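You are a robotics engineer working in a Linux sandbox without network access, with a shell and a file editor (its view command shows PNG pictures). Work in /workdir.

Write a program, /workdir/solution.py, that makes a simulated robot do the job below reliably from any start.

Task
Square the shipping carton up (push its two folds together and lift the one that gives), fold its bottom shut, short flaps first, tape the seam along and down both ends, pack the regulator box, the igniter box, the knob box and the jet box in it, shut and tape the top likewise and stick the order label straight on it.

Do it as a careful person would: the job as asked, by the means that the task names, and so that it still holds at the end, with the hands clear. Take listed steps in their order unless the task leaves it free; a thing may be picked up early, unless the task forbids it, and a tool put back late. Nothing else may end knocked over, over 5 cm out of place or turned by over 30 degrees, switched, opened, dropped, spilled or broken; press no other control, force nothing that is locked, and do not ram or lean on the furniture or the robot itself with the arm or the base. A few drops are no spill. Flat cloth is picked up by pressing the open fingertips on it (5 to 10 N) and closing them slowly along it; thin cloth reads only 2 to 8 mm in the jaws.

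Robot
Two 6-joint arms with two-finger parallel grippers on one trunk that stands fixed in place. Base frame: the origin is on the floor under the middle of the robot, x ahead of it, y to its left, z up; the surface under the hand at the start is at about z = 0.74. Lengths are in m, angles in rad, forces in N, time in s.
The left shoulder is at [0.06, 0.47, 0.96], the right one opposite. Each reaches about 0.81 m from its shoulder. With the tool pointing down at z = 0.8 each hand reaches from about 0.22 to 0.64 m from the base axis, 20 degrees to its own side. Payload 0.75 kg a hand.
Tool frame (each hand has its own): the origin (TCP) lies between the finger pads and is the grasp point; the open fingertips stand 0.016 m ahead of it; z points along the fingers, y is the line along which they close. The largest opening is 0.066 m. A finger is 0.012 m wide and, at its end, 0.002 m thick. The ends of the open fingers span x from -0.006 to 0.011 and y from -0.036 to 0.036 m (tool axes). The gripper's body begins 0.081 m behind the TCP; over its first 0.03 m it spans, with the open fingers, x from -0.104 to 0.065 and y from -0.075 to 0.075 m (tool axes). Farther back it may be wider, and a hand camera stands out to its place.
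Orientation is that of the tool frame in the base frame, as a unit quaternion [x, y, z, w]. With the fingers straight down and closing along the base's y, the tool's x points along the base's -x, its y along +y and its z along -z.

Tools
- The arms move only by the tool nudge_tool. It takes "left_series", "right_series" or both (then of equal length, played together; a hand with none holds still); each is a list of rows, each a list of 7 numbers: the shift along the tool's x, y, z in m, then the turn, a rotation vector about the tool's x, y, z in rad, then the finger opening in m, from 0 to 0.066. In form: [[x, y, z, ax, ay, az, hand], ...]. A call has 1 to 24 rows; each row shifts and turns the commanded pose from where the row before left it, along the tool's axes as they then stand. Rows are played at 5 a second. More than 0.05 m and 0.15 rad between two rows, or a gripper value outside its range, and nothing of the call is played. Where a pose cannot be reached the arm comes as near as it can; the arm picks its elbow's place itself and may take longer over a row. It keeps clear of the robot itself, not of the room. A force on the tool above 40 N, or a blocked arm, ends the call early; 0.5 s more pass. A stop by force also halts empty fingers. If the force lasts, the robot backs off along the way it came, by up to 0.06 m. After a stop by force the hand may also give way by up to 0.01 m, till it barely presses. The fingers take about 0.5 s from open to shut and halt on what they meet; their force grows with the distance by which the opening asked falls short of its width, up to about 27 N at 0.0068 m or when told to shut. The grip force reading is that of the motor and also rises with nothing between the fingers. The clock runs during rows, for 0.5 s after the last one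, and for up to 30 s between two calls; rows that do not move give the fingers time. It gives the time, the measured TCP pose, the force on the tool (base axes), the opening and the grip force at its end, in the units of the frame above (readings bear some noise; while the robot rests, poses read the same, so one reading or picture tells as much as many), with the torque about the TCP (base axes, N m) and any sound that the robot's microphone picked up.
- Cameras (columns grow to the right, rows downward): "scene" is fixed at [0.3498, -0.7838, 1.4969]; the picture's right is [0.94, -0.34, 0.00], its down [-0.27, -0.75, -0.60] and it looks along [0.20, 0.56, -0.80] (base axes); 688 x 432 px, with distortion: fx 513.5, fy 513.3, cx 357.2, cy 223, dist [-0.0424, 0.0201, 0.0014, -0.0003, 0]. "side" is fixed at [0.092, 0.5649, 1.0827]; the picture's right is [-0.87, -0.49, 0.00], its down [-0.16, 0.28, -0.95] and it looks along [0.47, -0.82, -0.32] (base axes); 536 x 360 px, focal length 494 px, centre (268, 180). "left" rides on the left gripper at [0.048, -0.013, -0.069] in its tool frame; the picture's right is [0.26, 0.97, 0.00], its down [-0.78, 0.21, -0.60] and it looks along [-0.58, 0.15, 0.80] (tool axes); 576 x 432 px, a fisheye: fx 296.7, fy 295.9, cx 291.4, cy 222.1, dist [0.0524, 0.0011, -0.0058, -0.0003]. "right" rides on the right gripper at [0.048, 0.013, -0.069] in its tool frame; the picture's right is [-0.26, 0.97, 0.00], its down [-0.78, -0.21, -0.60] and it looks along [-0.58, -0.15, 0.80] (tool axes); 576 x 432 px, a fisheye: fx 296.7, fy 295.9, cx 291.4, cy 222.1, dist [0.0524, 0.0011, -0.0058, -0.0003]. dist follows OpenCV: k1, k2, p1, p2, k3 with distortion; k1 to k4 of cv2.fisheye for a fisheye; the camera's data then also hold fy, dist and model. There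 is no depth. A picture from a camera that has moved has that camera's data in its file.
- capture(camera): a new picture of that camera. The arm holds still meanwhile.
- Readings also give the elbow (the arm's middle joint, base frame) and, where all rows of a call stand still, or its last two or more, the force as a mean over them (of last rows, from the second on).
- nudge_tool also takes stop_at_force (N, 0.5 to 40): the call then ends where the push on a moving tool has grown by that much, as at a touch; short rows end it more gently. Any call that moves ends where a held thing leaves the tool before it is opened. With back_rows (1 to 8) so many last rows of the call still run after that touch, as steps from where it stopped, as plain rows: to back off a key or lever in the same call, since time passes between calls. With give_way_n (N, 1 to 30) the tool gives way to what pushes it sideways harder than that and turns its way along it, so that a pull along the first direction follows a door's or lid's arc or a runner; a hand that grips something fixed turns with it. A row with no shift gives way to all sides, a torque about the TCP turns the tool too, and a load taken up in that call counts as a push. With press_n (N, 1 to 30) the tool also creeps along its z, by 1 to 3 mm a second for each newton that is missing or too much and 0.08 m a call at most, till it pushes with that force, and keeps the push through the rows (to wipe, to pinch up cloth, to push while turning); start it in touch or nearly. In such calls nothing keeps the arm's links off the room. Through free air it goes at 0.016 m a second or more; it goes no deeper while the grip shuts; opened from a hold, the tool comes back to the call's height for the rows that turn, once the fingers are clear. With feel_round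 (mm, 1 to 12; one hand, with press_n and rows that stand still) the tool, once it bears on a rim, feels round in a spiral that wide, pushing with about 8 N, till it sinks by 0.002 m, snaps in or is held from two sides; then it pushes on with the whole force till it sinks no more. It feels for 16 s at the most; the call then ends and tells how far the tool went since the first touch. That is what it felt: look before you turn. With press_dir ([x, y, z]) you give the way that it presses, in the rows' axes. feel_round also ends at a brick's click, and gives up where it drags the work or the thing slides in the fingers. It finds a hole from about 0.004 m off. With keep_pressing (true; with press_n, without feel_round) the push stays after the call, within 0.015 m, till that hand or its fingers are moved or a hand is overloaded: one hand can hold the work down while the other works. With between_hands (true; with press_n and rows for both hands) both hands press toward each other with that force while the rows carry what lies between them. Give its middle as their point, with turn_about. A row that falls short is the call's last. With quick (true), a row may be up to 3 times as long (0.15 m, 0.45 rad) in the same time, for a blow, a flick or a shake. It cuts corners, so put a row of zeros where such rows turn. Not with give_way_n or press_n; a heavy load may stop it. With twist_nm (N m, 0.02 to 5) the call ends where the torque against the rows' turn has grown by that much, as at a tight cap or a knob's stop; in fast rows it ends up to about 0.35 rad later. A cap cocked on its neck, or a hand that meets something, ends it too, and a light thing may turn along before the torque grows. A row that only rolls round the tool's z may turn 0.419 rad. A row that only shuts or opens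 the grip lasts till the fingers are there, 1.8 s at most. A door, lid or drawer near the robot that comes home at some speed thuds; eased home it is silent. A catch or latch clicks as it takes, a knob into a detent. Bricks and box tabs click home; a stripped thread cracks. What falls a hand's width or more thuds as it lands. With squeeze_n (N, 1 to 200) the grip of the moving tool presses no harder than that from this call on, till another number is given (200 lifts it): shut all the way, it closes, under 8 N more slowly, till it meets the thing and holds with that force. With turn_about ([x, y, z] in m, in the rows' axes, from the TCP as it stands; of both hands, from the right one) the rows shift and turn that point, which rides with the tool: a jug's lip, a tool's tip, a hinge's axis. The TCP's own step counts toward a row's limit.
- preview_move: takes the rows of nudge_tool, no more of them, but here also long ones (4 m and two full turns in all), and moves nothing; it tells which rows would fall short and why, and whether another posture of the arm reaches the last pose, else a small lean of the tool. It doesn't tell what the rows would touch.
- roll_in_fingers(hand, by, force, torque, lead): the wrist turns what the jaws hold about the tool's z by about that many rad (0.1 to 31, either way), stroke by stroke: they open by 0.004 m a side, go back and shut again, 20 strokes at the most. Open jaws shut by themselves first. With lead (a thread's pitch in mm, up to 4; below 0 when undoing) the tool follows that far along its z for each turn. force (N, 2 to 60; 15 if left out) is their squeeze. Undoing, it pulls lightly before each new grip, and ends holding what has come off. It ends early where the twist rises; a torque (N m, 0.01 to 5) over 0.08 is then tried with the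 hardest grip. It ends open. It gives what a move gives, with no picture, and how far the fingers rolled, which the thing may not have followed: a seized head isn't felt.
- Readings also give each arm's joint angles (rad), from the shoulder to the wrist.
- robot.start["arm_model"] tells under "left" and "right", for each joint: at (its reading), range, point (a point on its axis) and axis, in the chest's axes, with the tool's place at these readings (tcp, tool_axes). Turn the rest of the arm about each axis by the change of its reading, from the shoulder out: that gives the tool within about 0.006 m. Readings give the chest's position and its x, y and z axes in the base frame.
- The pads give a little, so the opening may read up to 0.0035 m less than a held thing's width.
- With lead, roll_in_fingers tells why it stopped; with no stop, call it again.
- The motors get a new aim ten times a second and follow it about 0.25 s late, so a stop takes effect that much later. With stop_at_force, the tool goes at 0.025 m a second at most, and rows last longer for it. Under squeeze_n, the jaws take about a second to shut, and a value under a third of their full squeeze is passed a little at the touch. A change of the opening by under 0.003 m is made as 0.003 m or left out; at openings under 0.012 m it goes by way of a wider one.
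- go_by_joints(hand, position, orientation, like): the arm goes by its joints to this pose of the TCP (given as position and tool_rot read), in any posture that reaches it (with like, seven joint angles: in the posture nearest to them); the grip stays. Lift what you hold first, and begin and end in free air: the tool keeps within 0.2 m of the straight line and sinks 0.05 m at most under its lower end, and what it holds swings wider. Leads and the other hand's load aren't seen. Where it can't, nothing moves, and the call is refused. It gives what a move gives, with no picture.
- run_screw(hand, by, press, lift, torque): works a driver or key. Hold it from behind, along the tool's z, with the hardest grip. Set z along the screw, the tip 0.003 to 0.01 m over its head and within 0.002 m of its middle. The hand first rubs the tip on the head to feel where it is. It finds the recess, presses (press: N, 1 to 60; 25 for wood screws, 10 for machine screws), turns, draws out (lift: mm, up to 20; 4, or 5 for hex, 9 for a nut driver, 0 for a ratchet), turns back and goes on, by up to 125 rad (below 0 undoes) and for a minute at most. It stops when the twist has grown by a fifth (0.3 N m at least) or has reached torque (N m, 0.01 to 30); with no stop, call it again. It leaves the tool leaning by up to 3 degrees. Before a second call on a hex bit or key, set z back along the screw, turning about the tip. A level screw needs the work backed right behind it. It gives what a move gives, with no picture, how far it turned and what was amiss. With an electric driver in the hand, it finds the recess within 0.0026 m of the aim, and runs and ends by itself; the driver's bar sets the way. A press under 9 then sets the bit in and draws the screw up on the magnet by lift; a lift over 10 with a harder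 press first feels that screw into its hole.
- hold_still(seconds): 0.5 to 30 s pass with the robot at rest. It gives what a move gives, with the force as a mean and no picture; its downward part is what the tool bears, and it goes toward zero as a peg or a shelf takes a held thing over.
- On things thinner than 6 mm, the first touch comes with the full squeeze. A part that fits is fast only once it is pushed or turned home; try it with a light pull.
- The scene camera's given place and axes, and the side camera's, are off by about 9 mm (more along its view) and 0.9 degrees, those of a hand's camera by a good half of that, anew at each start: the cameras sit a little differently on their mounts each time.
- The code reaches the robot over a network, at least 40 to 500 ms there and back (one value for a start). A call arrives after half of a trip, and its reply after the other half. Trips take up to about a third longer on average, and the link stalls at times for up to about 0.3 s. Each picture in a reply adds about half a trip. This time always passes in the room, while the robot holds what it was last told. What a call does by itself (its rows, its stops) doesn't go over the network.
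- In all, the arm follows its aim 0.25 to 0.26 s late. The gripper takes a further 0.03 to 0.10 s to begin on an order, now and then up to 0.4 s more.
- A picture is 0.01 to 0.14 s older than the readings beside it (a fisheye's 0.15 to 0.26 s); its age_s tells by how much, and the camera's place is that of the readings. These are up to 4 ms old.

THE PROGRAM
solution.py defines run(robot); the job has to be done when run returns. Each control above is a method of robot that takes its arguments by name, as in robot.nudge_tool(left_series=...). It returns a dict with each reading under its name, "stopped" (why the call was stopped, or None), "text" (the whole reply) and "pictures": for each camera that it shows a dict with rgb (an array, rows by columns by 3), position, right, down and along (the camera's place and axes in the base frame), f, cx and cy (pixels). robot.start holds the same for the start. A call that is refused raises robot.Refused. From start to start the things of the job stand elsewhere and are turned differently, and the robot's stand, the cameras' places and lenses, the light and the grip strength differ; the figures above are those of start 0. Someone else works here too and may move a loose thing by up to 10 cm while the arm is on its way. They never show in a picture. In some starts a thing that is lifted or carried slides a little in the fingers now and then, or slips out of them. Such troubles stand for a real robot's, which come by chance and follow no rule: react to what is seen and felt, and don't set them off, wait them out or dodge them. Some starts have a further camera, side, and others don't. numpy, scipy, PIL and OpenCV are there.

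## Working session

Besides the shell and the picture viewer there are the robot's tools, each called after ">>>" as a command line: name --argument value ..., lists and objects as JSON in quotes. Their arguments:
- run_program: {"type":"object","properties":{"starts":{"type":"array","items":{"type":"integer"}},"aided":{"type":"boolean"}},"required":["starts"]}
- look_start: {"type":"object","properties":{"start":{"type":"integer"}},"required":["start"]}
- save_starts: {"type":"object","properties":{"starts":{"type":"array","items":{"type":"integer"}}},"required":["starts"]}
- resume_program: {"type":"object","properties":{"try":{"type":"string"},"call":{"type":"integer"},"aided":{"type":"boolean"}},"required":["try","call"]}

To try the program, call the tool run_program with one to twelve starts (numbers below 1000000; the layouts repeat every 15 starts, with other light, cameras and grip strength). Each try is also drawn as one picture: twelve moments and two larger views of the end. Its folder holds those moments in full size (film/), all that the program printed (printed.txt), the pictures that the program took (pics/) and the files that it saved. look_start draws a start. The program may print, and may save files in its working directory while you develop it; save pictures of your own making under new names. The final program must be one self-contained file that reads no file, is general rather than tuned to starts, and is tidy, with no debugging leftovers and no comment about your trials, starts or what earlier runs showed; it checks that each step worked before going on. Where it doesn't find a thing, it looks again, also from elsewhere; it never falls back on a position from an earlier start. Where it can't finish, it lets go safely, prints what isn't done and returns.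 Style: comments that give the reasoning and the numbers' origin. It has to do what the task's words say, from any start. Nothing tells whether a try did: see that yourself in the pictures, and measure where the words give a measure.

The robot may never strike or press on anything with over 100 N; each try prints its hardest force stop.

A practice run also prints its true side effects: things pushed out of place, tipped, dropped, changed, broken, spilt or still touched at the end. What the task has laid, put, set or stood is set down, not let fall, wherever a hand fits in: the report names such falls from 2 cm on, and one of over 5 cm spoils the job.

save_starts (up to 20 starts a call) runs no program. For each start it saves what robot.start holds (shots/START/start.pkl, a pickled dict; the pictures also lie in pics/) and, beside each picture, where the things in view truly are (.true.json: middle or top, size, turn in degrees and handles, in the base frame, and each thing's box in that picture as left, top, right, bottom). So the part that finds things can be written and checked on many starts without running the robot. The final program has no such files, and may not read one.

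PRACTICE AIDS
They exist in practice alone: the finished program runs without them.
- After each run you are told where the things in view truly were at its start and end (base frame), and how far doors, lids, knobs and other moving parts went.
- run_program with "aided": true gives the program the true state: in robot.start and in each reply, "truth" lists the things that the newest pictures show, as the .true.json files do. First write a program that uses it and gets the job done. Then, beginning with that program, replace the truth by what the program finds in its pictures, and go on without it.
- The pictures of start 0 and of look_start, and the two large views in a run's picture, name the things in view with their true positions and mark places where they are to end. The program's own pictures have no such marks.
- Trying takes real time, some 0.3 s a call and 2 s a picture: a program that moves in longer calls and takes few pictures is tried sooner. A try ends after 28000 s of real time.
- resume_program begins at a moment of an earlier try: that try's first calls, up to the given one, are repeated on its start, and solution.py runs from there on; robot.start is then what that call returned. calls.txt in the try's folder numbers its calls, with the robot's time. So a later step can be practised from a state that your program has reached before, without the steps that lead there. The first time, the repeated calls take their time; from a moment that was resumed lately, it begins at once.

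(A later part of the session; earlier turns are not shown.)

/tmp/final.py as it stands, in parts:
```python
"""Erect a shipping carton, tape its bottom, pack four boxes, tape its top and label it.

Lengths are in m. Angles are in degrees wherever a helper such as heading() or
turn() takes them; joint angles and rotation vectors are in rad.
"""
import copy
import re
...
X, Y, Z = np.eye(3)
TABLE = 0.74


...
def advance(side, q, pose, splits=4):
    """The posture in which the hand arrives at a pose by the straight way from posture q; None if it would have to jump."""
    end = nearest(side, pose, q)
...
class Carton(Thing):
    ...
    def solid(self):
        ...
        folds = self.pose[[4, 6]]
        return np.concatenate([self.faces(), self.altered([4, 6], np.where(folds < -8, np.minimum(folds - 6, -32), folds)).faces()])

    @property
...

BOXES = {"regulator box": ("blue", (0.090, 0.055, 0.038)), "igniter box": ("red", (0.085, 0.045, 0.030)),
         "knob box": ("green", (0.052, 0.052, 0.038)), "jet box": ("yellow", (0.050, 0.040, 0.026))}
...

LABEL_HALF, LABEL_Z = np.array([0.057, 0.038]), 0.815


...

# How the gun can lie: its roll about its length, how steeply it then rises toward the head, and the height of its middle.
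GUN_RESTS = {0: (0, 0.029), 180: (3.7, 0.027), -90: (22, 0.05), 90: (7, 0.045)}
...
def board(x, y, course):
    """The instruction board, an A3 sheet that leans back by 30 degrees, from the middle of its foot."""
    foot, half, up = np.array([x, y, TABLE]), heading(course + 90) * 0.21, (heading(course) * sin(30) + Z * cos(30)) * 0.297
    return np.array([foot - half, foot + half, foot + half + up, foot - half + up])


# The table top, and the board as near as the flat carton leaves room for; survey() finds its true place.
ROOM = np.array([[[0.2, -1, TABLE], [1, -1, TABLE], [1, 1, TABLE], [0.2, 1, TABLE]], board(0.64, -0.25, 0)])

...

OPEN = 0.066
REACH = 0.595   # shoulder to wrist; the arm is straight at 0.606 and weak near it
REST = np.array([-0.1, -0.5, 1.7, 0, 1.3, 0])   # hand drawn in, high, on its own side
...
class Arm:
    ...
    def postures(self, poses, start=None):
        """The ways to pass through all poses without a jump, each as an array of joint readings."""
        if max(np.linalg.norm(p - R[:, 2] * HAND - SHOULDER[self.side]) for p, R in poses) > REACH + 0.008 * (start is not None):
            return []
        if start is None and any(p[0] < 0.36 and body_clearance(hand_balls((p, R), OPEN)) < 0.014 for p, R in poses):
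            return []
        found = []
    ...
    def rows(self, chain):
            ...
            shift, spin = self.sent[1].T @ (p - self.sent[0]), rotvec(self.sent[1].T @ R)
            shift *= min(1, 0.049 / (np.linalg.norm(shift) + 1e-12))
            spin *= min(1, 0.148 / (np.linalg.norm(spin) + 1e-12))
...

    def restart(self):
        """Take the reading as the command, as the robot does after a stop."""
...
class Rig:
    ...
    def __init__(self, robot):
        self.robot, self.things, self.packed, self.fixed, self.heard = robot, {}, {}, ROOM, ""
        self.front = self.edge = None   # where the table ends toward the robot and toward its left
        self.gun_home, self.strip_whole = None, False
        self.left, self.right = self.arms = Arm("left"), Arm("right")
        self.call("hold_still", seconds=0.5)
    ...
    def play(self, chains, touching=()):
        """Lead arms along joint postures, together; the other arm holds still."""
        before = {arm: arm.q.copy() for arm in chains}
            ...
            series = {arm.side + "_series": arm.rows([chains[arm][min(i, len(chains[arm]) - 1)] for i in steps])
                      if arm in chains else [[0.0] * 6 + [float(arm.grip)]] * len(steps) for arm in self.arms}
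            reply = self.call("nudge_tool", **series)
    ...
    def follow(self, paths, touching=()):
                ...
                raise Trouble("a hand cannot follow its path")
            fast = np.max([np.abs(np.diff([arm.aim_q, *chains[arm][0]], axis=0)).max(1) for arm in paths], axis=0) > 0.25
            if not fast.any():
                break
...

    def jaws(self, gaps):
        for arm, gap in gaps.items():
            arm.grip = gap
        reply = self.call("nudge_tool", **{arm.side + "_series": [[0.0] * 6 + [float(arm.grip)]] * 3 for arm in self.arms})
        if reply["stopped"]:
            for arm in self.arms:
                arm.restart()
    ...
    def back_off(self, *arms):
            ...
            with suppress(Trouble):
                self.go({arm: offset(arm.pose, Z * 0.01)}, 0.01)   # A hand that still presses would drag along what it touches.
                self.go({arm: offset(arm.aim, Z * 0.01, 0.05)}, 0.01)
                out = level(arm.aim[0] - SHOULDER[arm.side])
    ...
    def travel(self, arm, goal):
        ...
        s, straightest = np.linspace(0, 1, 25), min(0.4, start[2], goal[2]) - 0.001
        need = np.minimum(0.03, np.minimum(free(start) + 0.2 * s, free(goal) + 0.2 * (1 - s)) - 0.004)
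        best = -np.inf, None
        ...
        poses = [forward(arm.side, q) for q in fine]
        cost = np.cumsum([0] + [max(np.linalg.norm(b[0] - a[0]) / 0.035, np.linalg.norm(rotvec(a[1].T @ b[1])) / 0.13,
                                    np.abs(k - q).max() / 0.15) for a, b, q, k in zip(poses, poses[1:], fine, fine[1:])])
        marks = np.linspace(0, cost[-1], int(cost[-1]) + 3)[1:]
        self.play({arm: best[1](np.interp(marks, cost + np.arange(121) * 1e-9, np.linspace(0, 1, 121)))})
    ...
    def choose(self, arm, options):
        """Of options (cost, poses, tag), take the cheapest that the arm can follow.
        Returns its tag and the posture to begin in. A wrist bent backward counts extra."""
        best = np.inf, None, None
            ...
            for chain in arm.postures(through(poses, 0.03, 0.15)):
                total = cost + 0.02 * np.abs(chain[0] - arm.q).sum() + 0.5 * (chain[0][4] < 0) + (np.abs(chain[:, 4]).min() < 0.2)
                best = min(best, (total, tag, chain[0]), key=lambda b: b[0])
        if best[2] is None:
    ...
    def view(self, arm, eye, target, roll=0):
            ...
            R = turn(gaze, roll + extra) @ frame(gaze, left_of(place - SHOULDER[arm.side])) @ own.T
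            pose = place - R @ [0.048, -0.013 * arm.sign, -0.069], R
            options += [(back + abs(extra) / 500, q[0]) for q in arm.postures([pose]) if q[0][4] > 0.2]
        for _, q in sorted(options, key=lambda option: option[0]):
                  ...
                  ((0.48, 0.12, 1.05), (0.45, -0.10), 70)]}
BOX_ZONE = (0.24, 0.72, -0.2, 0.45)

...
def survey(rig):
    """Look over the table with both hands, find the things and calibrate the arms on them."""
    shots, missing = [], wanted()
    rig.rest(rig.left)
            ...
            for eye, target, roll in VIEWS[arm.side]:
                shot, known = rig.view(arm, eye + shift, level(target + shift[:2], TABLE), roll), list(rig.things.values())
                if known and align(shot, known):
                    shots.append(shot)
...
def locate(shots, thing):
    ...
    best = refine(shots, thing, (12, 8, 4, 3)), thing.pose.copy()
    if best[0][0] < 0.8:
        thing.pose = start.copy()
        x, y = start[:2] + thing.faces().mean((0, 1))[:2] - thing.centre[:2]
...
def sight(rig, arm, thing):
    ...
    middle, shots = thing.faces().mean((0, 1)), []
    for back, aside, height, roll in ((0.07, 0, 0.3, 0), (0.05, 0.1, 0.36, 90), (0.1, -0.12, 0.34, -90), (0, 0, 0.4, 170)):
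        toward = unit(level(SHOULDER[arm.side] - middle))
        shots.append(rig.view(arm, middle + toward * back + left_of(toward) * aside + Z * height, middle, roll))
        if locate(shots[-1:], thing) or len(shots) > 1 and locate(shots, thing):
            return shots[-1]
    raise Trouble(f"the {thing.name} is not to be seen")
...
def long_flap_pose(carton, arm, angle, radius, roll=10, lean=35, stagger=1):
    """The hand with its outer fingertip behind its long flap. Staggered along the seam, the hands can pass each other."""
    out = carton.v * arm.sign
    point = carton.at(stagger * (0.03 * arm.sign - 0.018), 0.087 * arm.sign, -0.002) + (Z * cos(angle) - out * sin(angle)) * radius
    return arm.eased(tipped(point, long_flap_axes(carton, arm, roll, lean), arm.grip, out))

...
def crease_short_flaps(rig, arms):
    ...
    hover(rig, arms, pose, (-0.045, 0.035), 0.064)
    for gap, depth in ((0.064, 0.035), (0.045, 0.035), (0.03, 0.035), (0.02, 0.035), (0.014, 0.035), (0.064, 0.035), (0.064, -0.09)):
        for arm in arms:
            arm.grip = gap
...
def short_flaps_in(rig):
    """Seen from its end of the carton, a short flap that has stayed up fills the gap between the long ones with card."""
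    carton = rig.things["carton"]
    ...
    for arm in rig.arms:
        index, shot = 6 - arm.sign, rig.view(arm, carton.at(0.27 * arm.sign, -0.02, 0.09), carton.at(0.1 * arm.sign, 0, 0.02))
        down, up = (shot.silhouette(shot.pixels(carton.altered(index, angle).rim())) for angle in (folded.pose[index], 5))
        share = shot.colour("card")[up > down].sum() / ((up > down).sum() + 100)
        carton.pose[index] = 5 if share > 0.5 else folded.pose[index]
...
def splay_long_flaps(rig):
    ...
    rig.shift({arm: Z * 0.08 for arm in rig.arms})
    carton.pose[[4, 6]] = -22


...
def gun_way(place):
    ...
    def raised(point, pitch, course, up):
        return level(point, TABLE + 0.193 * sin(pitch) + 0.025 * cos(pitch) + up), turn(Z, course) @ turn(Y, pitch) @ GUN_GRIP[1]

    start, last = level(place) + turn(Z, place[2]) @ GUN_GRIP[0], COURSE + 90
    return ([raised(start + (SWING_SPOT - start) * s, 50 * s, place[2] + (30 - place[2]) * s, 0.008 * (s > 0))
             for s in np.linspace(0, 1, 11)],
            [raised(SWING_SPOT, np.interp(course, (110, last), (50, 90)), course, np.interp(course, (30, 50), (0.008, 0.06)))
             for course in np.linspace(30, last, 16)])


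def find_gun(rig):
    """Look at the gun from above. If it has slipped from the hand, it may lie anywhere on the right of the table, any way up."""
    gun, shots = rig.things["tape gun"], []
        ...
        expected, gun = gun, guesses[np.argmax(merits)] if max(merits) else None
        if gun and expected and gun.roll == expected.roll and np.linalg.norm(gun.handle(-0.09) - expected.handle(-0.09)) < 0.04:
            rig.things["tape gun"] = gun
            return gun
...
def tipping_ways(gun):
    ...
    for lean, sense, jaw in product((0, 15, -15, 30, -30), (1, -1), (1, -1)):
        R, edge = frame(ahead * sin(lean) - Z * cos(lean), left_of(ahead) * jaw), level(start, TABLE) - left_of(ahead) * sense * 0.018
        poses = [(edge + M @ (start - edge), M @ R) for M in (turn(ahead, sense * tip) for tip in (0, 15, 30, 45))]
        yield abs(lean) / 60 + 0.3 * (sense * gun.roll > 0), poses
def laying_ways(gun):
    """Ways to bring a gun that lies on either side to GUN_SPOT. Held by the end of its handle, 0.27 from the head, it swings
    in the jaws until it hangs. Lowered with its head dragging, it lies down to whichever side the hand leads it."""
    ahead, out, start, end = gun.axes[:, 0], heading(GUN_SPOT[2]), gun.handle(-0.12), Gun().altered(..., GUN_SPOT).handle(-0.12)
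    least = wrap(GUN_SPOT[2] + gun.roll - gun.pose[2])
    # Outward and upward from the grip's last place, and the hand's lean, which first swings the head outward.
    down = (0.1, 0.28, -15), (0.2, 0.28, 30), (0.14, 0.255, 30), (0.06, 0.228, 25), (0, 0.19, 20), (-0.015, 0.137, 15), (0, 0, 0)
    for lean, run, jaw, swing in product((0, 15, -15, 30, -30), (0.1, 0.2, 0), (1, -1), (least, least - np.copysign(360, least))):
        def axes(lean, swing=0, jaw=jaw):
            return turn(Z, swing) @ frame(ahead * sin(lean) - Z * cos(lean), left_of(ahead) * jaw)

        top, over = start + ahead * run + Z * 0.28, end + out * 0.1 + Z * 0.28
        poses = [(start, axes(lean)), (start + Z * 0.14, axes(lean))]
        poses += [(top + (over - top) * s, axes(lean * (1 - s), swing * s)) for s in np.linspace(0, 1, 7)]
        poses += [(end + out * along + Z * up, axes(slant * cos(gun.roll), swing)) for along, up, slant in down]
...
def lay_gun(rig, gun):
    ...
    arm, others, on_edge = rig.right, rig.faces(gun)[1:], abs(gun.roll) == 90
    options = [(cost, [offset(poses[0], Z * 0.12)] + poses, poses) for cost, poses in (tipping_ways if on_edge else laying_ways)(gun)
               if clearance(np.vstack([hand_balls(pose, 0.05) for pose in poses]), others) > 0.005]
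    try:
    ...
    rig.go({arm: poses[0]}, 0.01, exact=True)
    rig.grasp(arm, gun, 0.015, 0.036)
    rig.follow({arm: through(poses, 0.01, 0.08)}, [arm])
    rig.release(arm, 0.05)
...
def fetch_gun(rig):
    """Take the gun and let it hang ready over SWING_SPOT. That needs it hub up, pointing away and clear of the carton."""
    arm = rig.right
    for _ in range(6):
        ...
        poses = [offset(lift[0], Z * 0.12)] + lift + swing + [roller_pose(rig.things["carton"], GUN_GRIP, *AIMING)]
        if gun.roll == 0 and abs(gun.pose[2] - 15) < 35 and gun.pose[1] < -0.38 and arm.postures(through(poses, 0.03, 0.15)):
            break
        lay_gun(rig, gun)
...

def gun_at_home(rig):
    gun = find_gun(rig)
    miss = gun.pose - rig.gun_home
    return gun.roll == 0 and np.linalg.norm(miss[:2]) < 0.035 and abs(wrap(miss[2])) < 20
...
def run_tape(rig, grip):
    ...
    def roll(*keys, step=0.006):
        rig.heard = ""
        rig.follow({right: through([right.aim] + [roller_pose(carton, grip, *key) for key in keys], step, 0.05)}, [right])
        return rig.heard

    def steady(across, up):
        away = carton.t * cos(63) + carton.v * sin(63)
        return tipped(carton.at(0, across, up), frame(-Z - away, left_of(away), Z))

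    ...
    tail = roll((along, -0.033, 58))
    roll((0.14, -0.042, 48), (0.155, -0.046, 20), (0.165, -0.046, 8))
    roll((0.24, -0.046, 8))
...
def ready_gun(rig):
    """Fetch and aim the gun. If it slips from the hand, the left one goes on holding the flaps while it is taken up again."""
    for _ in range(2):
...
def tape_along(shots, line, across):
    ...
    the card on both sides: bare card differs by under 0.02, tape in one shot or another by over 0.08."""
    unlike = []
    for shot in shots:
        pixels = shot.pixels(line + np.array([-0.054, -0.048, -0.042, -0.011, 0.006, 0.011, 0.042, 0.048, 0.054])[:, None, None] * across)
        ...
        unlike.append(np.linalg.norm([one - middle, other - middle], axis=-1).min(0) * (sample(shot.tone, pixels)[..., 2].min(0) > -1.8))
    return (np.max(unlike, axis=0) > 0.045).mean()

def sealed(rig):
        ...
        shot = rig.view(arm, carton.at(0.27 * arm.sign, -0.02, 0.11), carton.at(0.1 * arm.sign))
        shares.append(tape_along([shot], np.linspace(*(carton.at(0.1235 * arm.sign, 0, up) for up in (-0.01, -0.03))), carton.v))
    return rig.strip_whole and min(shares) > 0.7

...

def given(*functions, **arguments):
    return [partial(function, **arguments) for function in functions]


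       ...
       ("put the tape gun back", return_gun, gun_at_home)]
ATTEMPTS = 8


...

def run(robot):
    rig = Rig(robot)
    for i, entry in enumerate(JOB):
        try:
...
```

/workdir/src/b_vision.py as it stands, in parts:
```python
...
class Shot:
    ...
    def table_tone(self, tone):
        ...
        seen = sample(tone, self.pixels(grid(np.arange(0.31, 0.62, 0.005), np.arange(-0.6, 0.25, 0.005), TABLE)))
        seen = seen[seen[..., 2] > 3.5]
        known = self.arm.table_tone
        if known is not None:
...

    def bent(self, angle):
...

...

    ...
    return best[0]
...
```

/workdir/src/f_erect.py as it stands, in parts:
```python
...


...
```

```bash
cd /workdir; cp -r src /tmp/src_before_tidy; python3 - <<'E'
exec(open('/workdir/dev/ed.py').read())
# ---------------------------------------------------------------- a
f='a_head.py'
sub(f,'''"""Erect a shipping carton, tape its bottom, pack four boxes, tape its top and label it.

Lengths''','''"""Erect a shipping carton, tape its bottom, pack four boxes, tape its top and label it.

The hand cameras first find the things, and the arms are calibrated on those same pictures.
JOB, at the end of the file, then lists the steps, each with a look that checks it.

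Lengths''')
sub(f,"TABLE = 0.74\n","TABLE = 0.74   # height of the work surface, from the robot's description\n")
sub(f,'''    """The posture in which the hand arrives at a pose by the straight way from posture q; None if it would have to jump."""''',
'''    """The posture in which the hand arrives at a pose by the straight way from posture q.
    None if a joint would have to jump: if halving the way does not bring its step under 0.5 rad."""''')
# ---------------------------------------------------------------- b
f='b_vision.py'
sub(f,'''    for course in thing.pose[2] + np.linspace(-1, 1, 2 * int(np.radians(thing.swing) * radius / step) + 3) * thing.swing:
''','''    turns = int(np.radians(thing.swing) * radius / step) + 1   # so many that its far end moves by a step each time
    for course in thing.pose[2] + np.linspace(-1, 1, 2 * turns + 1) * thing.swing:
''')
sub(f,'''    score = sum(shot.contrast(t, place + (shot.straddle(t, 0.016 * np.linalg.norm(t.centre - place)) - place) @ matrices)
                for t in things)
''','''    score = 0
    for thing in things:
        pairs = shot.straddle(thing, 0.016 * np.linalg.norm(thing.centre - place))   # about one step of 1 degree wide
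        score = score + shot.contrast(thing, place + (pairs - place) @ matrices)
''')
sub(f,'''    size, heart, start = (high - low)[:2].min(), (low + high) / 2 if thing.heart is None else thing.heart, thing.pose.copy()
''','''    size, start = (high - low)[:2].min(), thing.pose.copy()
    heart = (low + high) / 2 if thing.heart is None else thing.heart
''')
sub(f,'''        best = max(best, (refine(shots, thing, (12, 8, 4, 3) if step > 0.006 else (6, 4, 3)), thing.pose.copy()), key=lambda b: b[0][0] * b[0][1])
''','''        fit = refine(shots, thing, (12, 8, 4, 3) if step > 0.006 else (6, 4, 3))
        best = max(best, (fit, thing.pose.copy()), key=lambda b: b[0][0] * b[0][1])
''')
sub(f,'''    return adjust(list(product(shots, things)), unknowns, (10, 6) if slack > 0.005 else (5, 3)).reshape(len(shots), -1, 2)
''','''    tally = adjust(list(product(shots, things)), unknowns, (10, 6) if slack > 0.005 else (5, 3))
    return tally.reshape(len(shots), -1, 2)
''')
sub(f,'''        seen = seen[seen[..., 2] > 3.5]
''','''        seen = seen[seen[..., 2] > 3.5]   # Darker than 30 of 255, a pixel's hue is mere grain.
''')
sub(f,'''    def bent(self, angle):
''','''    def bent(self, angle):
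        """The fisheye law of cv2.fisheye; beyond 85 degrees its polynomial no longer holds."""
''')
sub(f,'''                floor = {"paper": -0.45, "tape": -1.8}.get(name, -1.3)
''','''                floor = {"paper": -0.45, "tape": -1.8}.get(name, -1.3)   # the least log brightness that it has in shade
''')
sub(f,'''    pairs: (shot, thing). unknowns: (array to change in place, its likely value, its spread).
''','''    pairs: (shot, thing). unknowns: (array to change in place, its likely value, its spread).
    reaches: how many pixels far the edges are sought in each round of least squares.
''')
# ---------------------------------------------------------------- c
f='c_models.py'
sub(f,'''        return np.concatenate([self.faces(), self.altered([4, 6], np.where(folds < -8, np.minimum(folds - 6, -32), folds)).faces()])
''','''        wider = self.altered([4, 6], np.where(folds < -8, np.minimum(folds - 6, -32), folds))
        return np.concatenate([self.faces(), wider.faces()])
''')
sub(f,"# How the gun can lie: its roll about its length, how steeply it then rises toward the head, and the height of its middle.",
"# How the gun can lie. For each roll about its length: how steeply it rises to the head, and how high its middle is.")
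sub(f,'''    foot, half, up = np.array([x, y, TABLE]), heading(course + 90) * 0.21, (heading(course) * sin(30) + Z * cos(30)) * 0.297
''','''    foot, half = np.array([x, y, TABLE]), heading(course + 90) * 0.21
    up = (heading(course) * sin(30) + Z * cos(30)) * 0.297
''')
sub(f,'''BOXES = {"regulator box"''','''# The goods: the colour of each box, and its length, width and height as it stands with its label up.
BOXES = {"regulator box"''')
sub(f,"LABEL_HALF, LABEL_Z = np.array([0.057, 0.038]), 0.815\n","LABEL_HALF, LABEL_Z = np.array([0.057, 0.038]), TABLE + 0.075   # a 4.5 x 3 inch label, at the feeder's height\n")
sub(f,'''# The table top, and the board as near as the flat carton leaves room for; survey() finds its true place.
''','''# What the arms keep clear of before anything is seen: the table top, and all that lies beyond the space
# that the flat carton needs. Once survey() sees the instruction board, that is the limit instead.
''')
# ---------------------------------------------------------------- d
f='d_motion.py'
sub(f,'''        """The ways to pass through all poses without a jump, each as an array of joint readings."""
        if max(np.linalg.norm(p - R[:, 2] * HAND - SHOULDER[self.side]) for p, R in poses) > REACH + 0.008 * (start is not None):
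''','''        """The ways to pass through all poses without a jump, each as an array of joint readings.
        A plan (without 'start') keeps margins to reach, body and joint ranges for later corrections to use."""
        stretch = max(np.linalg.norm(p - R[:, 2] * HAND - SHOULDER[self.side]) for p, R in poses)
        if stretch > REACH + 0.008 * (start is not None):
''')
sub(f,'''            shift *= min(1, 0.049''','''            # A row may go 0.05 m and 0.15 rad at the most; what is left over goes into the next.
            shift *= min(1, 0.049''')
sub(f,'''            fast = np.max([np.abs(np.diff([arm.aim_q, *chains[arm][0]], axis=0)).max(1) for arm in paths], axis=0) > 0.25
''','''            turns = [np.abs(np.diff([arm.aim_q, *chains[arm][0]], axis=0)).max(1) for arm in paths]
            fast = np.max(turns, axis=0) > 0.25
''')
sub(f,'''    def jaws(self, gaps):
        for arm, gap in gaps.items():
            arm.grip = gap
        reply = self.call("nudge_tool", **{arm.side + "_series": [[0.0] * 6 + [float(arm.grip)]] * 3 for arm in self.arms})
''','''    def jaws(self, gaps):
        """Open or shut jaws. Three rows last 0.6 s, a little more than their whole stroke takes."""
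        for arm, gap in gaps.items():
            arm.grip = gap
        reply = self.call("nudge_tool", **{arm.side + "_series": arm.still(3) for arm in self.arms})
''')
sub(f,'''    def restart(self):''','''    def still(self, count):
        """Rows that leave the hand where it is."""
        return [[0.0] * 6 + [float(self.grip)]] * count

    def restart(self):''')
sub(f,"if arm in chains else [[0.0] * 6 + [float(arm.grip)]] * len(steps) for arm in self.arms}","if arm in chains else arm.still(len(steps)) for arm in self.arms}")
sub(f,'''                self.go({arm: offset(arm.pose, Z * 0.01)}, 0.01)   # A hand that still presses would drag along what it touches.
''','''                # Up first: a hand that still presses would drag along what it touches.
                self.go({arm: offset(arm.pose, Z * 0.01)}, 0.01)
''')
sub(f,'''        cost = np.cumsum([0] + [max(np.linalg.norm(b[0] - a[0]) / 0.035, np.linalg.norm(rotvec(a[1].T @ b[1])) / 0.13,
                                    np.abs(k - q).max() / 0.15) for a, b, q, k in zip(poses, poses[1:], fine, fine[1:])])
''','''        # The way is cut into rows that keep well within a row's limits.
        cost = np.cumsum([0] + [max(np.linalg.norm(b[0] - a[0]) / 0.035, np.linalg.norm(rotvec(a[1].T @ b[1])) / 0.13,
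                                    np.abs(k - q).max() / 0.15)
                                for a, b, q, k in zip(poses, poses[1:], fine, fine[1:])])
''')
sub(f,'''        need = np.minimum(0.03,''','''        # 3 cm of room cover the calibration's error and the lag; near its ends the way may have as little as they do.
        need = np.minimum(0.03,''')
sub(f,'''                total = cost + 0.02 * np.abs(chain[0] - arm.q).sum() + 0.5 * (chain[0][4] < 0) + (np.abs(chain[:, 4]).min() < 0.2)
''','''                backward, straight = chain[0][4] < 0, np.abs(chain[:, 4]).min() < 0.2
                total = cost + 0.02 * np.abs(chain[0] - arm.q).sum() + 0.5 * backward + straight
''')
sub(f,"Returns its tag and the posture to begin in. A wrist bent backward counts extra.","Returns its tag and the posture to begin in. A wrist that is straight or bent backward counts extra.")
sub(f,'''        """Lead arms along joint postures, together; the other arm holds still."""''','''        """Lead arms along joint postures, together, in calls of 24 rows. 'touching' are those meant to press on something."""''')
sub(f,'''        """Lead arms along joint postures, together, in calls of 24 rows. 'touching' are those meant to press on something."""''','''        """Lead arms along joint postures, together, 24 rows to a call. Arms in 'touching' are meant to press."""''')
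sub(f,"        self.robot, self.things, self.packed, self.fixed, self.heard = robot, {}, {}, ROOM, \"\"\n","        self.robot, self.heard = robot, \"\"\n        self.things, self.packed, self.fixed = {}, {}, ROOM\n")
sub(f,"        self.gun_home, self.strip_whole = None, False\n","        self.gun_home = None            # where the tape gun was first taken from\n        self.strip_whole = False        # whether the last strip of tape was heard to go on in one piece\n")
sub(f,"        self.front = self.edge = None   # where","        self.front = self.edge = None   # where")
sub(f,"            pose = place - R @ [0.048, -0.013 * arm.sign, -0.069], R\n","            pose = place - R @ [0.048, -0.013 * arm.sign, -0.069], R   # the camera's stated place on the hand\n")
sub(f,"OPEN = 0.066\n","OPEN = 0.066    # the jaws' largest opening\n")
# ---------------------------------------------------------------- e
f='e_survey.py'
sub(f,'''                shot, known = rig.view(arm, eye + shift, level(target + shift[:2], TABLE), roll), list(rig.things.values())
''','''                shot = rig.view(arm, eye + shift, level(target + shift[:2], TABLE), roll)
                known = list(rig.things.values())
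''')
sub(f,'''    """Look over the table with both hands, find the things and calibrate the arms on them."""''','''    """Look over the table with both hands, find the things and calibrate the arms on them.
    While anything is missing, the round is repeated from other places."""''')
sub(f,'''    for back, aside, height, roll in ((0.07, 0, 0.3, 0), (0.05, 0.1, 0.36, 90), (0.1, -0.12, 0.34, -90), (0, 0, 0.4, 170)):
        toward = unit(level(SHOULDER[arm.side] - middle))
''','''    toward = unit(level(SHOULDER[arm.side] - middle))
    views = (0.07, 0, 0.3, 0), (0.05, 0.1, 0.36, 90), (0.1, -0.12, 0.34, -90), (0, 0, 0.4, 170)
    for back, aside, height, roll in views:
''')
sub(f,"BOX_ZONE = (0.24, 0.72, -0.2, 0.45)","BOX_ZONE = (0.24, 0.72, -0.2, 0.45)   # x from, to and y from, to: the table's left part, as far as a hand reaches")
sub(f,"    if best[0][0] < 0.8:\n","    if best[0][0] < 0.8:   # The zone is those 10 cm and the five steps that seek() goes.\n")
# ---------------------------------------------------------------- f
f='f_erect.py'
cut(f,'        if (place[0] > rig.front + 0.06 and clearance(balls, others) > 0.008','    return None\n\n\ndef squaring_place','''        if (place[0] > rig.front + 0.06 and clearance(balls, others) > 0.008
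                and rig.left.reaches(through([offset(stop[0], Z * 0.06)] + stop, 0.05, 0.15))
                and rig.right.postures(lift) and all(map(raisable, (0, 0.016, -0.016)))):
            return lean
''')
sub(f,'''    for lean in (0, -12, 12):
        stop = ''','''
    def raisable(miss):   # How far the tube is shoved along while it opens is known to 16 mm only.
        tube = opened(place + heading(place[2]) * miss)
        return any(rig.right.postures(through(way, 0.03, 0.15)) for _, way, _ in raising_ways(rig, tube))

    for lean in (0, -12, 12):
        stop = ''')
sub(f,'''    places = np.array(list(product(np.arange(0.37, 0.5, 0.015), np.arange(-0.25, 0, 0.015), (now[2], -72, -78, -84, -90))))
    misses = np.vstack([np.zeros(3), np.diag([0.012, 0.012, 3]), -np.diag([0.012, 0.012, 3])])
    if squaring_lean(rig, now) is not None:
        return now
''','''    if squaring_lean(rig, now) is not None:
        return now
    courses = now[2], -72, -78, -84, -90
    places = np.array(list(product(np.arange(0.37, 0.5, 0.015), np.arange(-0.25, 0, 0.015), courses)))
    error = np.diag([0.012, 0.012, 3])   # by which a slide may miss its goal
    misses = np.vstack([np.zeros(3), error, -error])
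''')
sub(f,'''    # The folds set the more, the longer they are held. The fingertips then leave steeply, or they would drag the carton along.
    rig.call("hold_still", seconds=12)
''','''    rig.call("hold_still", seconds=12)   # The folds set the more, the longer they are held.
    # The fingertips leave steeply, or they would drag the carton along.
''')
sub(f,'''    middle, grip, spot = origin + w * 0.084, origin + w * 0.168 - v * 0.118, raising_spot(rig)
''','''    # The tube is 0.168 high and, with its flaps, 0.272 long; the jaws take the flap 18 mm deep.
    middle, grip, spot = origin + w * 0.084, origin + w * 0.168 - v * 0.118, raising_spot(rig)
''')
sub(f,'''            M = turn(-u, tip)
            centre =''','''            M = turn(-u, tip)   # Half way round, its lowest edge is 3 cm off the table.
            centre =''')
sub(f,'''    ways = {arm: [way for way in sliding_ways(place, goal, spot)''','''    # The left hand presses on the near left flap and the right one on the right wall, 2 to 4 mm "into" the table.
    ways = {arm: [way for way in sliding_ways(place, goal, spot)''')
sub(f,'''    for push in (0.035, 0.05, 0.06):''','''    for push in (0.035, 0.05, 0.06):   # harder each time that it does not give''')
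sub(f,'''def stands(rig):
''','''def stands(rig):
    """Whether the tube is seen standing, squared or askew, rather than lying."""
''')
sub(f,'''def taping_spot(rig):''','''def taping_spot(_rig):''')
sub(f,'''def stands_at(rig, spot):
''','''def stands_at(rig, spot):
    """Whether the carton stands at a spot, to within what the arms' reach has to spare."""
''')
sub(f,'''    rig.grasp(arm, carton, 0.001, 0.006)
''','''    rig.grasp(arm, carton, 0.001, 0.006)   # The pads give, so 3.5 mm of card read as less.
''')
sub(f,'''    corner, inward = carton.t * 0.124 + carton.v * 0.089, -unit(carton.t + carton.v)
''','''    corner, inward = carton.t * 0.124 + carton.v * 0.089, -unit(carton.t + carton.v)   # half the outer measures
    # It is gripped 0.095 over the table; for the roll it is raised until its corners, 0.18 out, pass freely.
''')
sub(f,'''def is_upright(rig):
''','''def is_upright(rig):
    """Whether the carton fits better with its open end up than with its taped end up."""
''')
# ---------------------------------------------------------------- g
f='g_flaps.py'
sub(f,'''    """The hand with its outer fingertip behind its long flap. Staggered along the seam, the hands can pass each other."""
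    out = carton.v * arm.sign
    point = carton.at(stagger * (0.03 * arm.sign - 0.018), 0.087 * arm.sign, -0.002) + (Z * cos(angle) - out * sin(angle)) * radius
''','''    """The hand with its outer fingertip behind its long flap, 'radius' from the hinge.
    Staggered along the seam by 6 cm, the hands can pass each other."""
    out, hinge = carton.v * arm.sign, carton.at(stagger * (0.03 * arm.sign - 0.018), 0.087 * arm.sign, -0.002)
    point = hinge + (Z * cos(angle) - out * sin(angle)) * radius
''')
sub(f,'''    for gap, depth in ((0.064, 0.035), (0.045, 0.035), (0.03, 0.035), (0.02, 0.035), (0.014, 0.035), (0.064, 0.035), (0.064, -0.09)):
''','''    # One finger goes down outside the wall; the other pushes the flap down and draws it back, to about 160 degrees.
    for gap, depth in [(gap, 0.035) for gap in (0.064, 0.045, 0.03, 0.02, 0.014, 0.064)] + [(0.064, -0.09)]:
''')
sub(f,'''    """Seen from its end of the carton, a short flap that has stayed up fills the gap between the long ones with card."""''',
'''    """Seen from its end of the carton, a short flap that has stayed up fills the gap between the long ones."""''')
sub(f,'''        index, shot = 6 - arm.sign, rig.view(arm, carton.at(0.27 * arm.sign, -0.02, 0.09), carton.at(0.1 * arm.sign, 0, 0.02))
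        down, up = (shot.silhouette(shot.pixels(carton.altered(index, angle).rim())) for angle in (folded.pose[index], 5))
''','''        index = 6 - arm.sign
        shot = rig.view(arm, carton.at(0.27 * arm.sign, -0.02, 0.09), carton.at(0.1 * arm.sign, 0, 0.02))
        down, up = (shot.silhouette(shot.pixels(carton.altered(index, a).rim())) for a in (folded.pose[index], 5))
''')
sub(f,"    carton.pose[[4, 6]] = -22\n","    carton.pose[[4, 6]] = -22   # to which they come back from 58 degrees\n")
# ---------------------------------------------------------------- h
f='h_tape.py'
sub(f,'''        return level(point, TABLE + 0.193 * sin(pitch) + 0.025 * cos(pitch) + up), turn(Z, course) @ turn(Y, pitch) @ GUN_GRIP[1]

    start, last = level(place) + turn(Z, place[2]) @ GUN_GRIP[0], COURSE + 90
    return ([raised(start + (SWING_SPOT - start) * s, 50 * s, place[2] + (30 - place[2]) * s, 0.008 * (s > 0))
             for s in np.linspace(0, 1, 11)],
            [raised(SWING_SPOT, np.interp(course, (110, last), (50, 90)), course, np.interp(course, (30, 50), (0.008, 0.06)))
             for course in np.linspace(30, last, 16)])
''','''        height = TABLE + 0.193 * sin(pitch) + 0.025 * cos(pitch) + up
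        return level(point, height), turn(Z, course) @ turn(Y, pitch) @ GUN_GRIP[1]

    start, last = level(place) + turn(Z, place[2]) @ GUN_GRIP[0], COURSE + 90
    lift = [raised(start + (SWING_SPOT - start) * s, 50 * s, place[2] + (30 - place[2]) * s, 0.008 * (s > 0))
            for s in np.linspace(0, 1, 11)]
    swing = [raised(SWING_SPOT, np.interp(a, (110, last), (50, 90)), a, np.interp(a, (30, 50), (0.008, 0.06)))
             for a in np.linspace(30, last, 16)]
    return lift, swing
''')
sub(f,'''    """Look at the gun from above. If it has slipped from the hand, it may lie anywhere on the right of the table, any way up."""''',
'''    """Look at the gun from above, until it is seen where it was expected. If it has slipped
    from the hand, it may lie anywhere on the right of the table, any way up."""''')
sub(f,'''        if gun and expected and gun.roll == expected.roll and np.linalg.norm(gun.handle(-0.09) - expected.handle(-0.09)) < 0.04:
''','''        if (gun and expected and gun.roll == expected.roll
                and np.linalg.norm(gun.handle(-0.09) - expected.handle(-0.09)) < 0.04):
''')
sub(f,'''        R, edge = frame(ahead * sin(lean) - Z * cos(lean), left_of(ahead) * jaw), level(start, TABLE) - left_of(ahead) * sense * 0.018
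''','''        R = frame(ahead * sin(lean) - Z * cos(lean), left_of(ahead) * jaw)
        edge = level(start, TABLE) - left_of(ahead) * sense * 0.018
''')
cut(f,'    """Ways to bring a gun that lies on either side','        def axes(lean, swing=0','''    """Ways to bring a gun that lies on either side to GUN_SPOT.

    Held by the end of its handle, 0.27 from the head, it swings in the jaws until it hangs.
    Lowered with its head dragging, it lies down to whichever side the hand leads it."""
    ahead, out = gun.axes[:, 0], heading(GUN_SPOT[2])
    start, end = gun.handle(-0.12), Gun().altered(..., GUN_SPOT).handle(-0.12)
    least = wrap(GUN_SPOT[2] + gun.roll - gun.pose[2])
    swings = least, least - np.copysign(360, least)
    # Outward and upward from the grip's last place, and the hand's lean, which first swings the head outward.
    down = ((0.1, 0.28, -15), (0.2, 0.28, 30), (0.14, 0.255, 30), (0.06, 0.228, 25),
            (0, 0.19, 20), (-0.015, 0.137, 15), (0, 0, 0))
    for lean, run, jaw, swing in product((0, 15, -15, 30, -30), (0.1, 0.2, 0), (1, -1), swings):
''')
sub(f,'''    options = [(cost, [offset(poses[0], Z * 0.12)] + poses, poses) for cost, poses in (tipping_ways if on_edge else laying_ways)(gun)
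''','''    ways = tipping_ways(gun) if on_edge else laying_ways(gun)
    options = [(cost, [offset(poses[0], Z * 0.12)] + poses, poses) for cost, poses in ways
''')
sub(f,'''    """Take the gun and let it hang ready over SWING_SPOT. That needs it hub up, pointing away and clear of the carton."""''',
'''    """Take the gun and let it hang ready over SWING_SPOT.
    For that it has to lie hub up, pointing away from the robot and clear of the carton."""''')
sub(f,'''        if gun.roll == 0 and abs(gun.pose[2] - 15) < 35 and gun.pose[1] < -0.38 and arm.postures(through(poses, 0.03, 0.15)):
''','''        lies_well = gun.roll == 0 and abs(gun.pose[2] - 15) < 35 and gun.pose[1] < -0.38
        if lies_well and arm.postures(through(poses, 0.03, 0.15)):
''')
sub(f,'''    rig.grasp(arm, gun, 0.015, 0.036)
    if rig.gun_home''','''    rig.grasp(arm, gun, 0.015, 0.036)   # The handle is 20 by 29 mm.
    if rig.gun_home''')
sub(f,'''def gun_at_home(rig):
''','''def gun_at_home(rig):
    """Whether the gun lies as it was found, well within the 5 cm and 30 degrees that the task allows."""
''')
sub(f,'''        rig.heard = ""
        rig.follow({right: through([right.aim] + [roller_pose(carton, grip, *key) for key in keys], step, 0.05)}, [right])
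''','''        """Lead the roller through places (along, up, lean, ...), and return what was heard meanwhile."""
        rig.heard, poses = "", [roller_pose(carton, grip, *key) for key in keys]
        rig.follow({right: through([right.aim] + poses, step, 0.05)}, [right])
''')
sub(f,'''    def steady(across, up):
''','''    def steady(across, up):
        """The left fingertips on the top, with the hand leaning out of the gun's way."""
''')
sub(f,'''    roll((0.14, -0.042, 48),''','''    # Swung back upright, the gun brings its blade into the tape.
    roll((0.14, -0.042, 48),''')
sub(f,'''    """Fetch and aim the gun. If it slips from the hand, the left one goes on holding the flaps while it is taken up again."""''',
'''    """Fetch and aim the gun. If it slips, the left hand goes on holding the flaps while it is taken up again."""''')
cut(f,'    unlike = []\n','    return (np.max(unlike','''    # Three lines on the card to one side, three on the tape (which is 48 mm wide) and three to the other side.
    offsets = np.array([-0.054, -0.048, -0.042, -0.011, 0.006, 0.011, 0.042, 0.048, 0.054])
    unlike = []
    for shot in shots:
        tone = sample(shot.tone, shot.pixels(line + offsets[:, None, None] * across))
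        one, middle, other = tone[..., :2].reshape(3, 3, -1, 2).mean(1)
        unlike.append(np.linalg.norm([one - middle, other - middle], axis=-1).min(0) * (tone[..., 2].min(0) > -1.8))
''')
sub(f,'''        shares.append(tape_along([shot], np.linspace(*(carton.at(0.1235 * arm.sign, 0, up) for up in (-0.01, -0.03))), carton.v))
''','''        ends = [carton.at((HALF_LONG + CARD) * arm.sign, 0, up) for up in (-0.01, -0.03)]
        shares.append(tape_along([shot], np.linspace(*ends), carton.v))
''')
# ---------------------------------------------------------------- i
f='i_boxes.py'
sub(f,'''    """A grip on a box's upper 20 mm, as a tool pose in the box's own axes. The hand leans by 'tilt' toward its bulky side."""''',
'''    """A grip on a box's upper 20 mm, as a tool pose in the box's own axes.
    The hand leans by 'tilt' toward its bulky side."""''')
sub(f,'''    """All grips that the jaws are wide enough for, the plainest first."""
''','''    """All grips that leave 5 mm of the jaws' opening to spare, the plainest first."""
    tilts, slides = (0, 15, -15, 30, -30, 45, -45, -53), (0, 0.022, -0.022)
''')
sub(f,"product(range(4), skews, (0, 15, -15, 30, -30, 45, -45, -53), (0, 0.022, -0.022))","product(range(4), skews, tilts, slides)")
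sub(f,'''    return arm.reaches(through(way, 0.03)) and min(clearance(hand_balls(pose, OPEN), faces) for pose in through(way, 0.025)) > least
''','''    return (arm.reaches(through(way, 0.03))
            and all(clearance(hand_balls(pose, OPEN), faces) > least for pose in through(way, 0.025)))
''')
sub(f,'''    pairs = [shot.straddle(box, 0.003, np.append((middle + along * slide)[:2], bearing(axes[:, 0]))) for slide in slides]
''','''    pairs = [shot.straddle(box, 0.003, np.append((middle + along * s)[:2], bearing(axes[:, 0]))) for s in slides]
''')
sub(f,'''    """A move (arm, box, grip, pose) by at least 'away', to the free spot nearest to 'near' that is good(box, pose); or None."""''',
'''    """A move (arm, box, grip, pose) to the free spot nearest to 'near' that is good(box, pose)
    and at least 'away' from the present one. None if there is none."""''')
sub(f,'''    spots = np.array(list(product(np.arange(rig.front + 0.03, 0.63, 0.015), np.arange(-0.03, rig.edge - 0.02, 0.015), range(0, 180, 30))))
''','''    xs, ys = np.arange(rig.front + 0.03, 0.63, 0.015), np.arange(-0.03, rig.edge - 0.02, 0.015)
    spots = np.array(list(product(xs, ys, range(0, 180, 30))))
''')
sub(f,'''        return clearance(keep_out, box.faces(pose)) > margin and packable(rig, box, pose, ways[box], faces, 0.005 + margin)
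''','''        return (clearance(keep_out, box.faces(pose)) > margin
                and packable(rig, box, pose, ways[box], faces, 0.005 + margin))
''')
cut(f,'    def moves(waiting, near):','            if not move:','''    def moves(waiting, scatter):
        def near(box):
            return box.pose[:2] + lots.normal(0, scatter, 2)

        for box in waiting:
            yield new_place(rig, rig.left, box, near(box), safe)
        for box in waiting:   # What the left hand can hardly get at, the right one passes over.
            if not any(handy(box, box.pose + [0, 0, spin]) for spin in range(0, 360, box.symmetry)):
                yield new_place(rig, rig.right, box, box.pose, handy)
        for box in boxes:   # A box that is well placed may still be in another's way.
            if box not in waiting:
                yield new_place(rig, rig.left, box, near(box), safe, 0.06)

    for attempt in range(16):
        # The balls are larger than the fingers, so a box that is a hair too near may stay if nothing better is found.
        plan, margin = [], -0.006 * (attempt >= 4)
        for _ in range(8):
            order = lots.permutation(boxes) if attempt else boxes
            waiting = [box for box in order if not ready(box, box.pose, margin)]
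            move = waiting and next(filter(None, moves(waiting, 0.1 * (attempt > 0))), None)
''')
sub(f,'''    how = next(filter(None, (packable(rig, box, box.pose, ways, faces, least) for least in (0.015, 0.008, 0.002, -0.002))), None)
    if not how:
        raise Trouble(f"the {name} cannot be packed from where it lies")
    box.pose, grip, way = how
    bring_box(rig, rig.left, box, grip, way)
''','''    for least in (0.015, 0.008, 0.002, -0.002):
        how = packable(rig, box, box.pose, ways, faces, least)
        if how:
            box.pose, grip, way = how
            return bring_box(rig, rig.left, box, grip, way)
    raise Trouble(f"the {name} cannot be packed from where it lies")
''')
sub(f,'''def pack(rig, name):
''','''def pack(rig, name):
    """Pack a box, by the grip that leaves the hand most room. Boxes that were moved meanwhile are first laid ready."""
''')
sub(f,'''    """Whether the box's colour shows inside the carton. Its labels take up to two thirds of its top, and glare may hide it."""''',
'''    """Whether the box's colour shows inside the carton, on a fifth of the size of its top.
    Its labels take up to two thirds of that, and glare may hide the rest from one side."""''')
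sub(f,'''    """Moves for the boxes that lie where the carton or the hands will go."""''','''    """Moves for the boxes that lie where the carton (0.15 from middle to corner) or the hands will go."""''')
sub(f,'''        way = [offset(end, level(-0.35''','''        # The way begins 25 mm above the tips of the flaps, nearer to the middle of the opening.
        way = [offset(end, level(-0.35''')
# ---------------------------------------------------------------- j
f='j_label.py'
sub(f,'''        return [offset(end, Z * 0.08, 0.06), offset(end, -Z * 0.007, 0.05), end, offset(end, Z * 0.03 - a * 0.03), offset(end, Z * 0.13 - a * 0.06)]
''','''        # The fingers take 16 mm of its free end, and peel it up and outward off its backing.
        return [offset(end, Z * 0.08, 0.06), offset(end, -Z * 0.007, 0.05), end,
                offset(end, Z * 0.03 - a * 0.03), offset(end, Z * 0.13 - a * 0.06)]
''')
cut(f,'    def dab(along, across, up, axes=None):','    how = rig.approach(left, options, 0.03)','''    def dab(along, across, up, axes):
        """The right fingertips over a point of the laid label."""
        return tipped(target + u * along + carton.v * across + Z * up, axes)

    options = []
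    for roll in (0, -30, 30, 180, 150, -150):
        R = frame(-Z + carton.v * 0.6 - u * 0.15, turn(Z, roll) @ u)   # leaning away from the left hand
        options.append((abs(sin(roll)), [dab(0.06, -0.05, 0.14, R), dab(0.04, 0.022, 0, R), dab(-0.05, 0.022, 0, R)], R))
    pressing, options = rig.approach(right, options, 0), []
    for how in product((0, -15, 15, -30, -45, -60), (1, -1)):
        room = min(clearance(hand_balls(pose, 0.03)[:len(BODY)], rig.faces(label)) for pose in taking(*how))
        options.append((abs(how[0]) / 100 + 100 * max(0, 0.015 - room), taking(*how) + laying(*how), how))
''')
cut(f,'    rig.go({right: dab(0.04, 0, 0.03)}, exact=True)','    rig.shift({right: Z * 0.1})','''    # The right hand holds the far end down while the left one lets go, and then presses the label on all over.
    rig.go({right: dab(0.04, 0, 0.03, pressing)}, exact=True)
    rig.go({right: dab(0.04, 0, -0.015, pressing)}, 0.005, [right])
    rig.jaws({left: 0.008})
    away = -heading(bearing(u) + how[0])
    way = [offset(left.aim, away * far + Z * up) for far, up in ((0.02, 0), (0.06, 0.01), (0.12, 0.08))]
    rig.follow({left: through([left.aim] + way, 0.005)})
    for along, across in product((0.04, 0, -0.042), (-0.022, 0.022)):
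        way = [offset(right.aim, Z * 0.03), dab(along, across, 0.015, pressing), dab(along, across, -0.015, pressing)]
        rig.follow({right: through([right.aim] + way, 0.008)}, [right])
''')
sub(f,"    target, u = carton.at(0, 0.044), -carton.t\n","    target, u = carton.at(0, 0.044), -carton.t   # the middle of the far long flap\n")
sub(f,'''    """Whether the label lies on the carton's top, within 5 degrees of straight. If it is still in the feeder, it is tried again."""''',
'''    """Whether the label lies on the carton's top. One that sticks over 5 degrees off straight can only be reported."""''')
sub(f,'''    shots = (rig.view(rig.left, stuck.centre + eye, stuck.centre) for eye in ([-0.06, 0.06, 0.22], [-0.12, -0.02, 0.24]))
''','''    eyes = stuck.centre + [[-0.06, 0.06, 0.22], [-0.12, -0.02, 0.24]]
    shots = (rig.view(rig.left, eye, stuck.centre) for eye in eyes)
''')
sub(f,'''print(f"The label is {askew:.0f} degrees off straight; it cannot be lifted again.")''','''print(f"Not done: the label is {askew:.0f} degrees off straight, and it cannot be lifted again.")''')
f='y_run.py'
sub(f,"ATTEMPTS = 8\n","ATTEMPTS = 8   # One thing may well slip or be moved several times over.\n")
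sub(f,'''def given(*functions, **arguments):
''','''def given(*functions, **arguments):
    """A step and its check, with the same arguments filled in."""
''')
sub(f,'''def run(robot):
''','''def run(robot):
    """Do the job. Where a step cannot be done: say what is left, set down what is held and draw back."""
''')
E
dev/strip /tmp/final.py; awk 'length>120 {print NR": "$0}' /tmp/final.py
```

```text
unused local taping_spot _rig
2343 lines; 1 over 120; 0 over 130; debug words: []
2249:         options.append((abs(sin(roll)), [dab(0.06, -0.05, 0.14, R), dab(0.04, 0.022, 0, R), dab(-0.05, 0.022, 0, R)], R))
```

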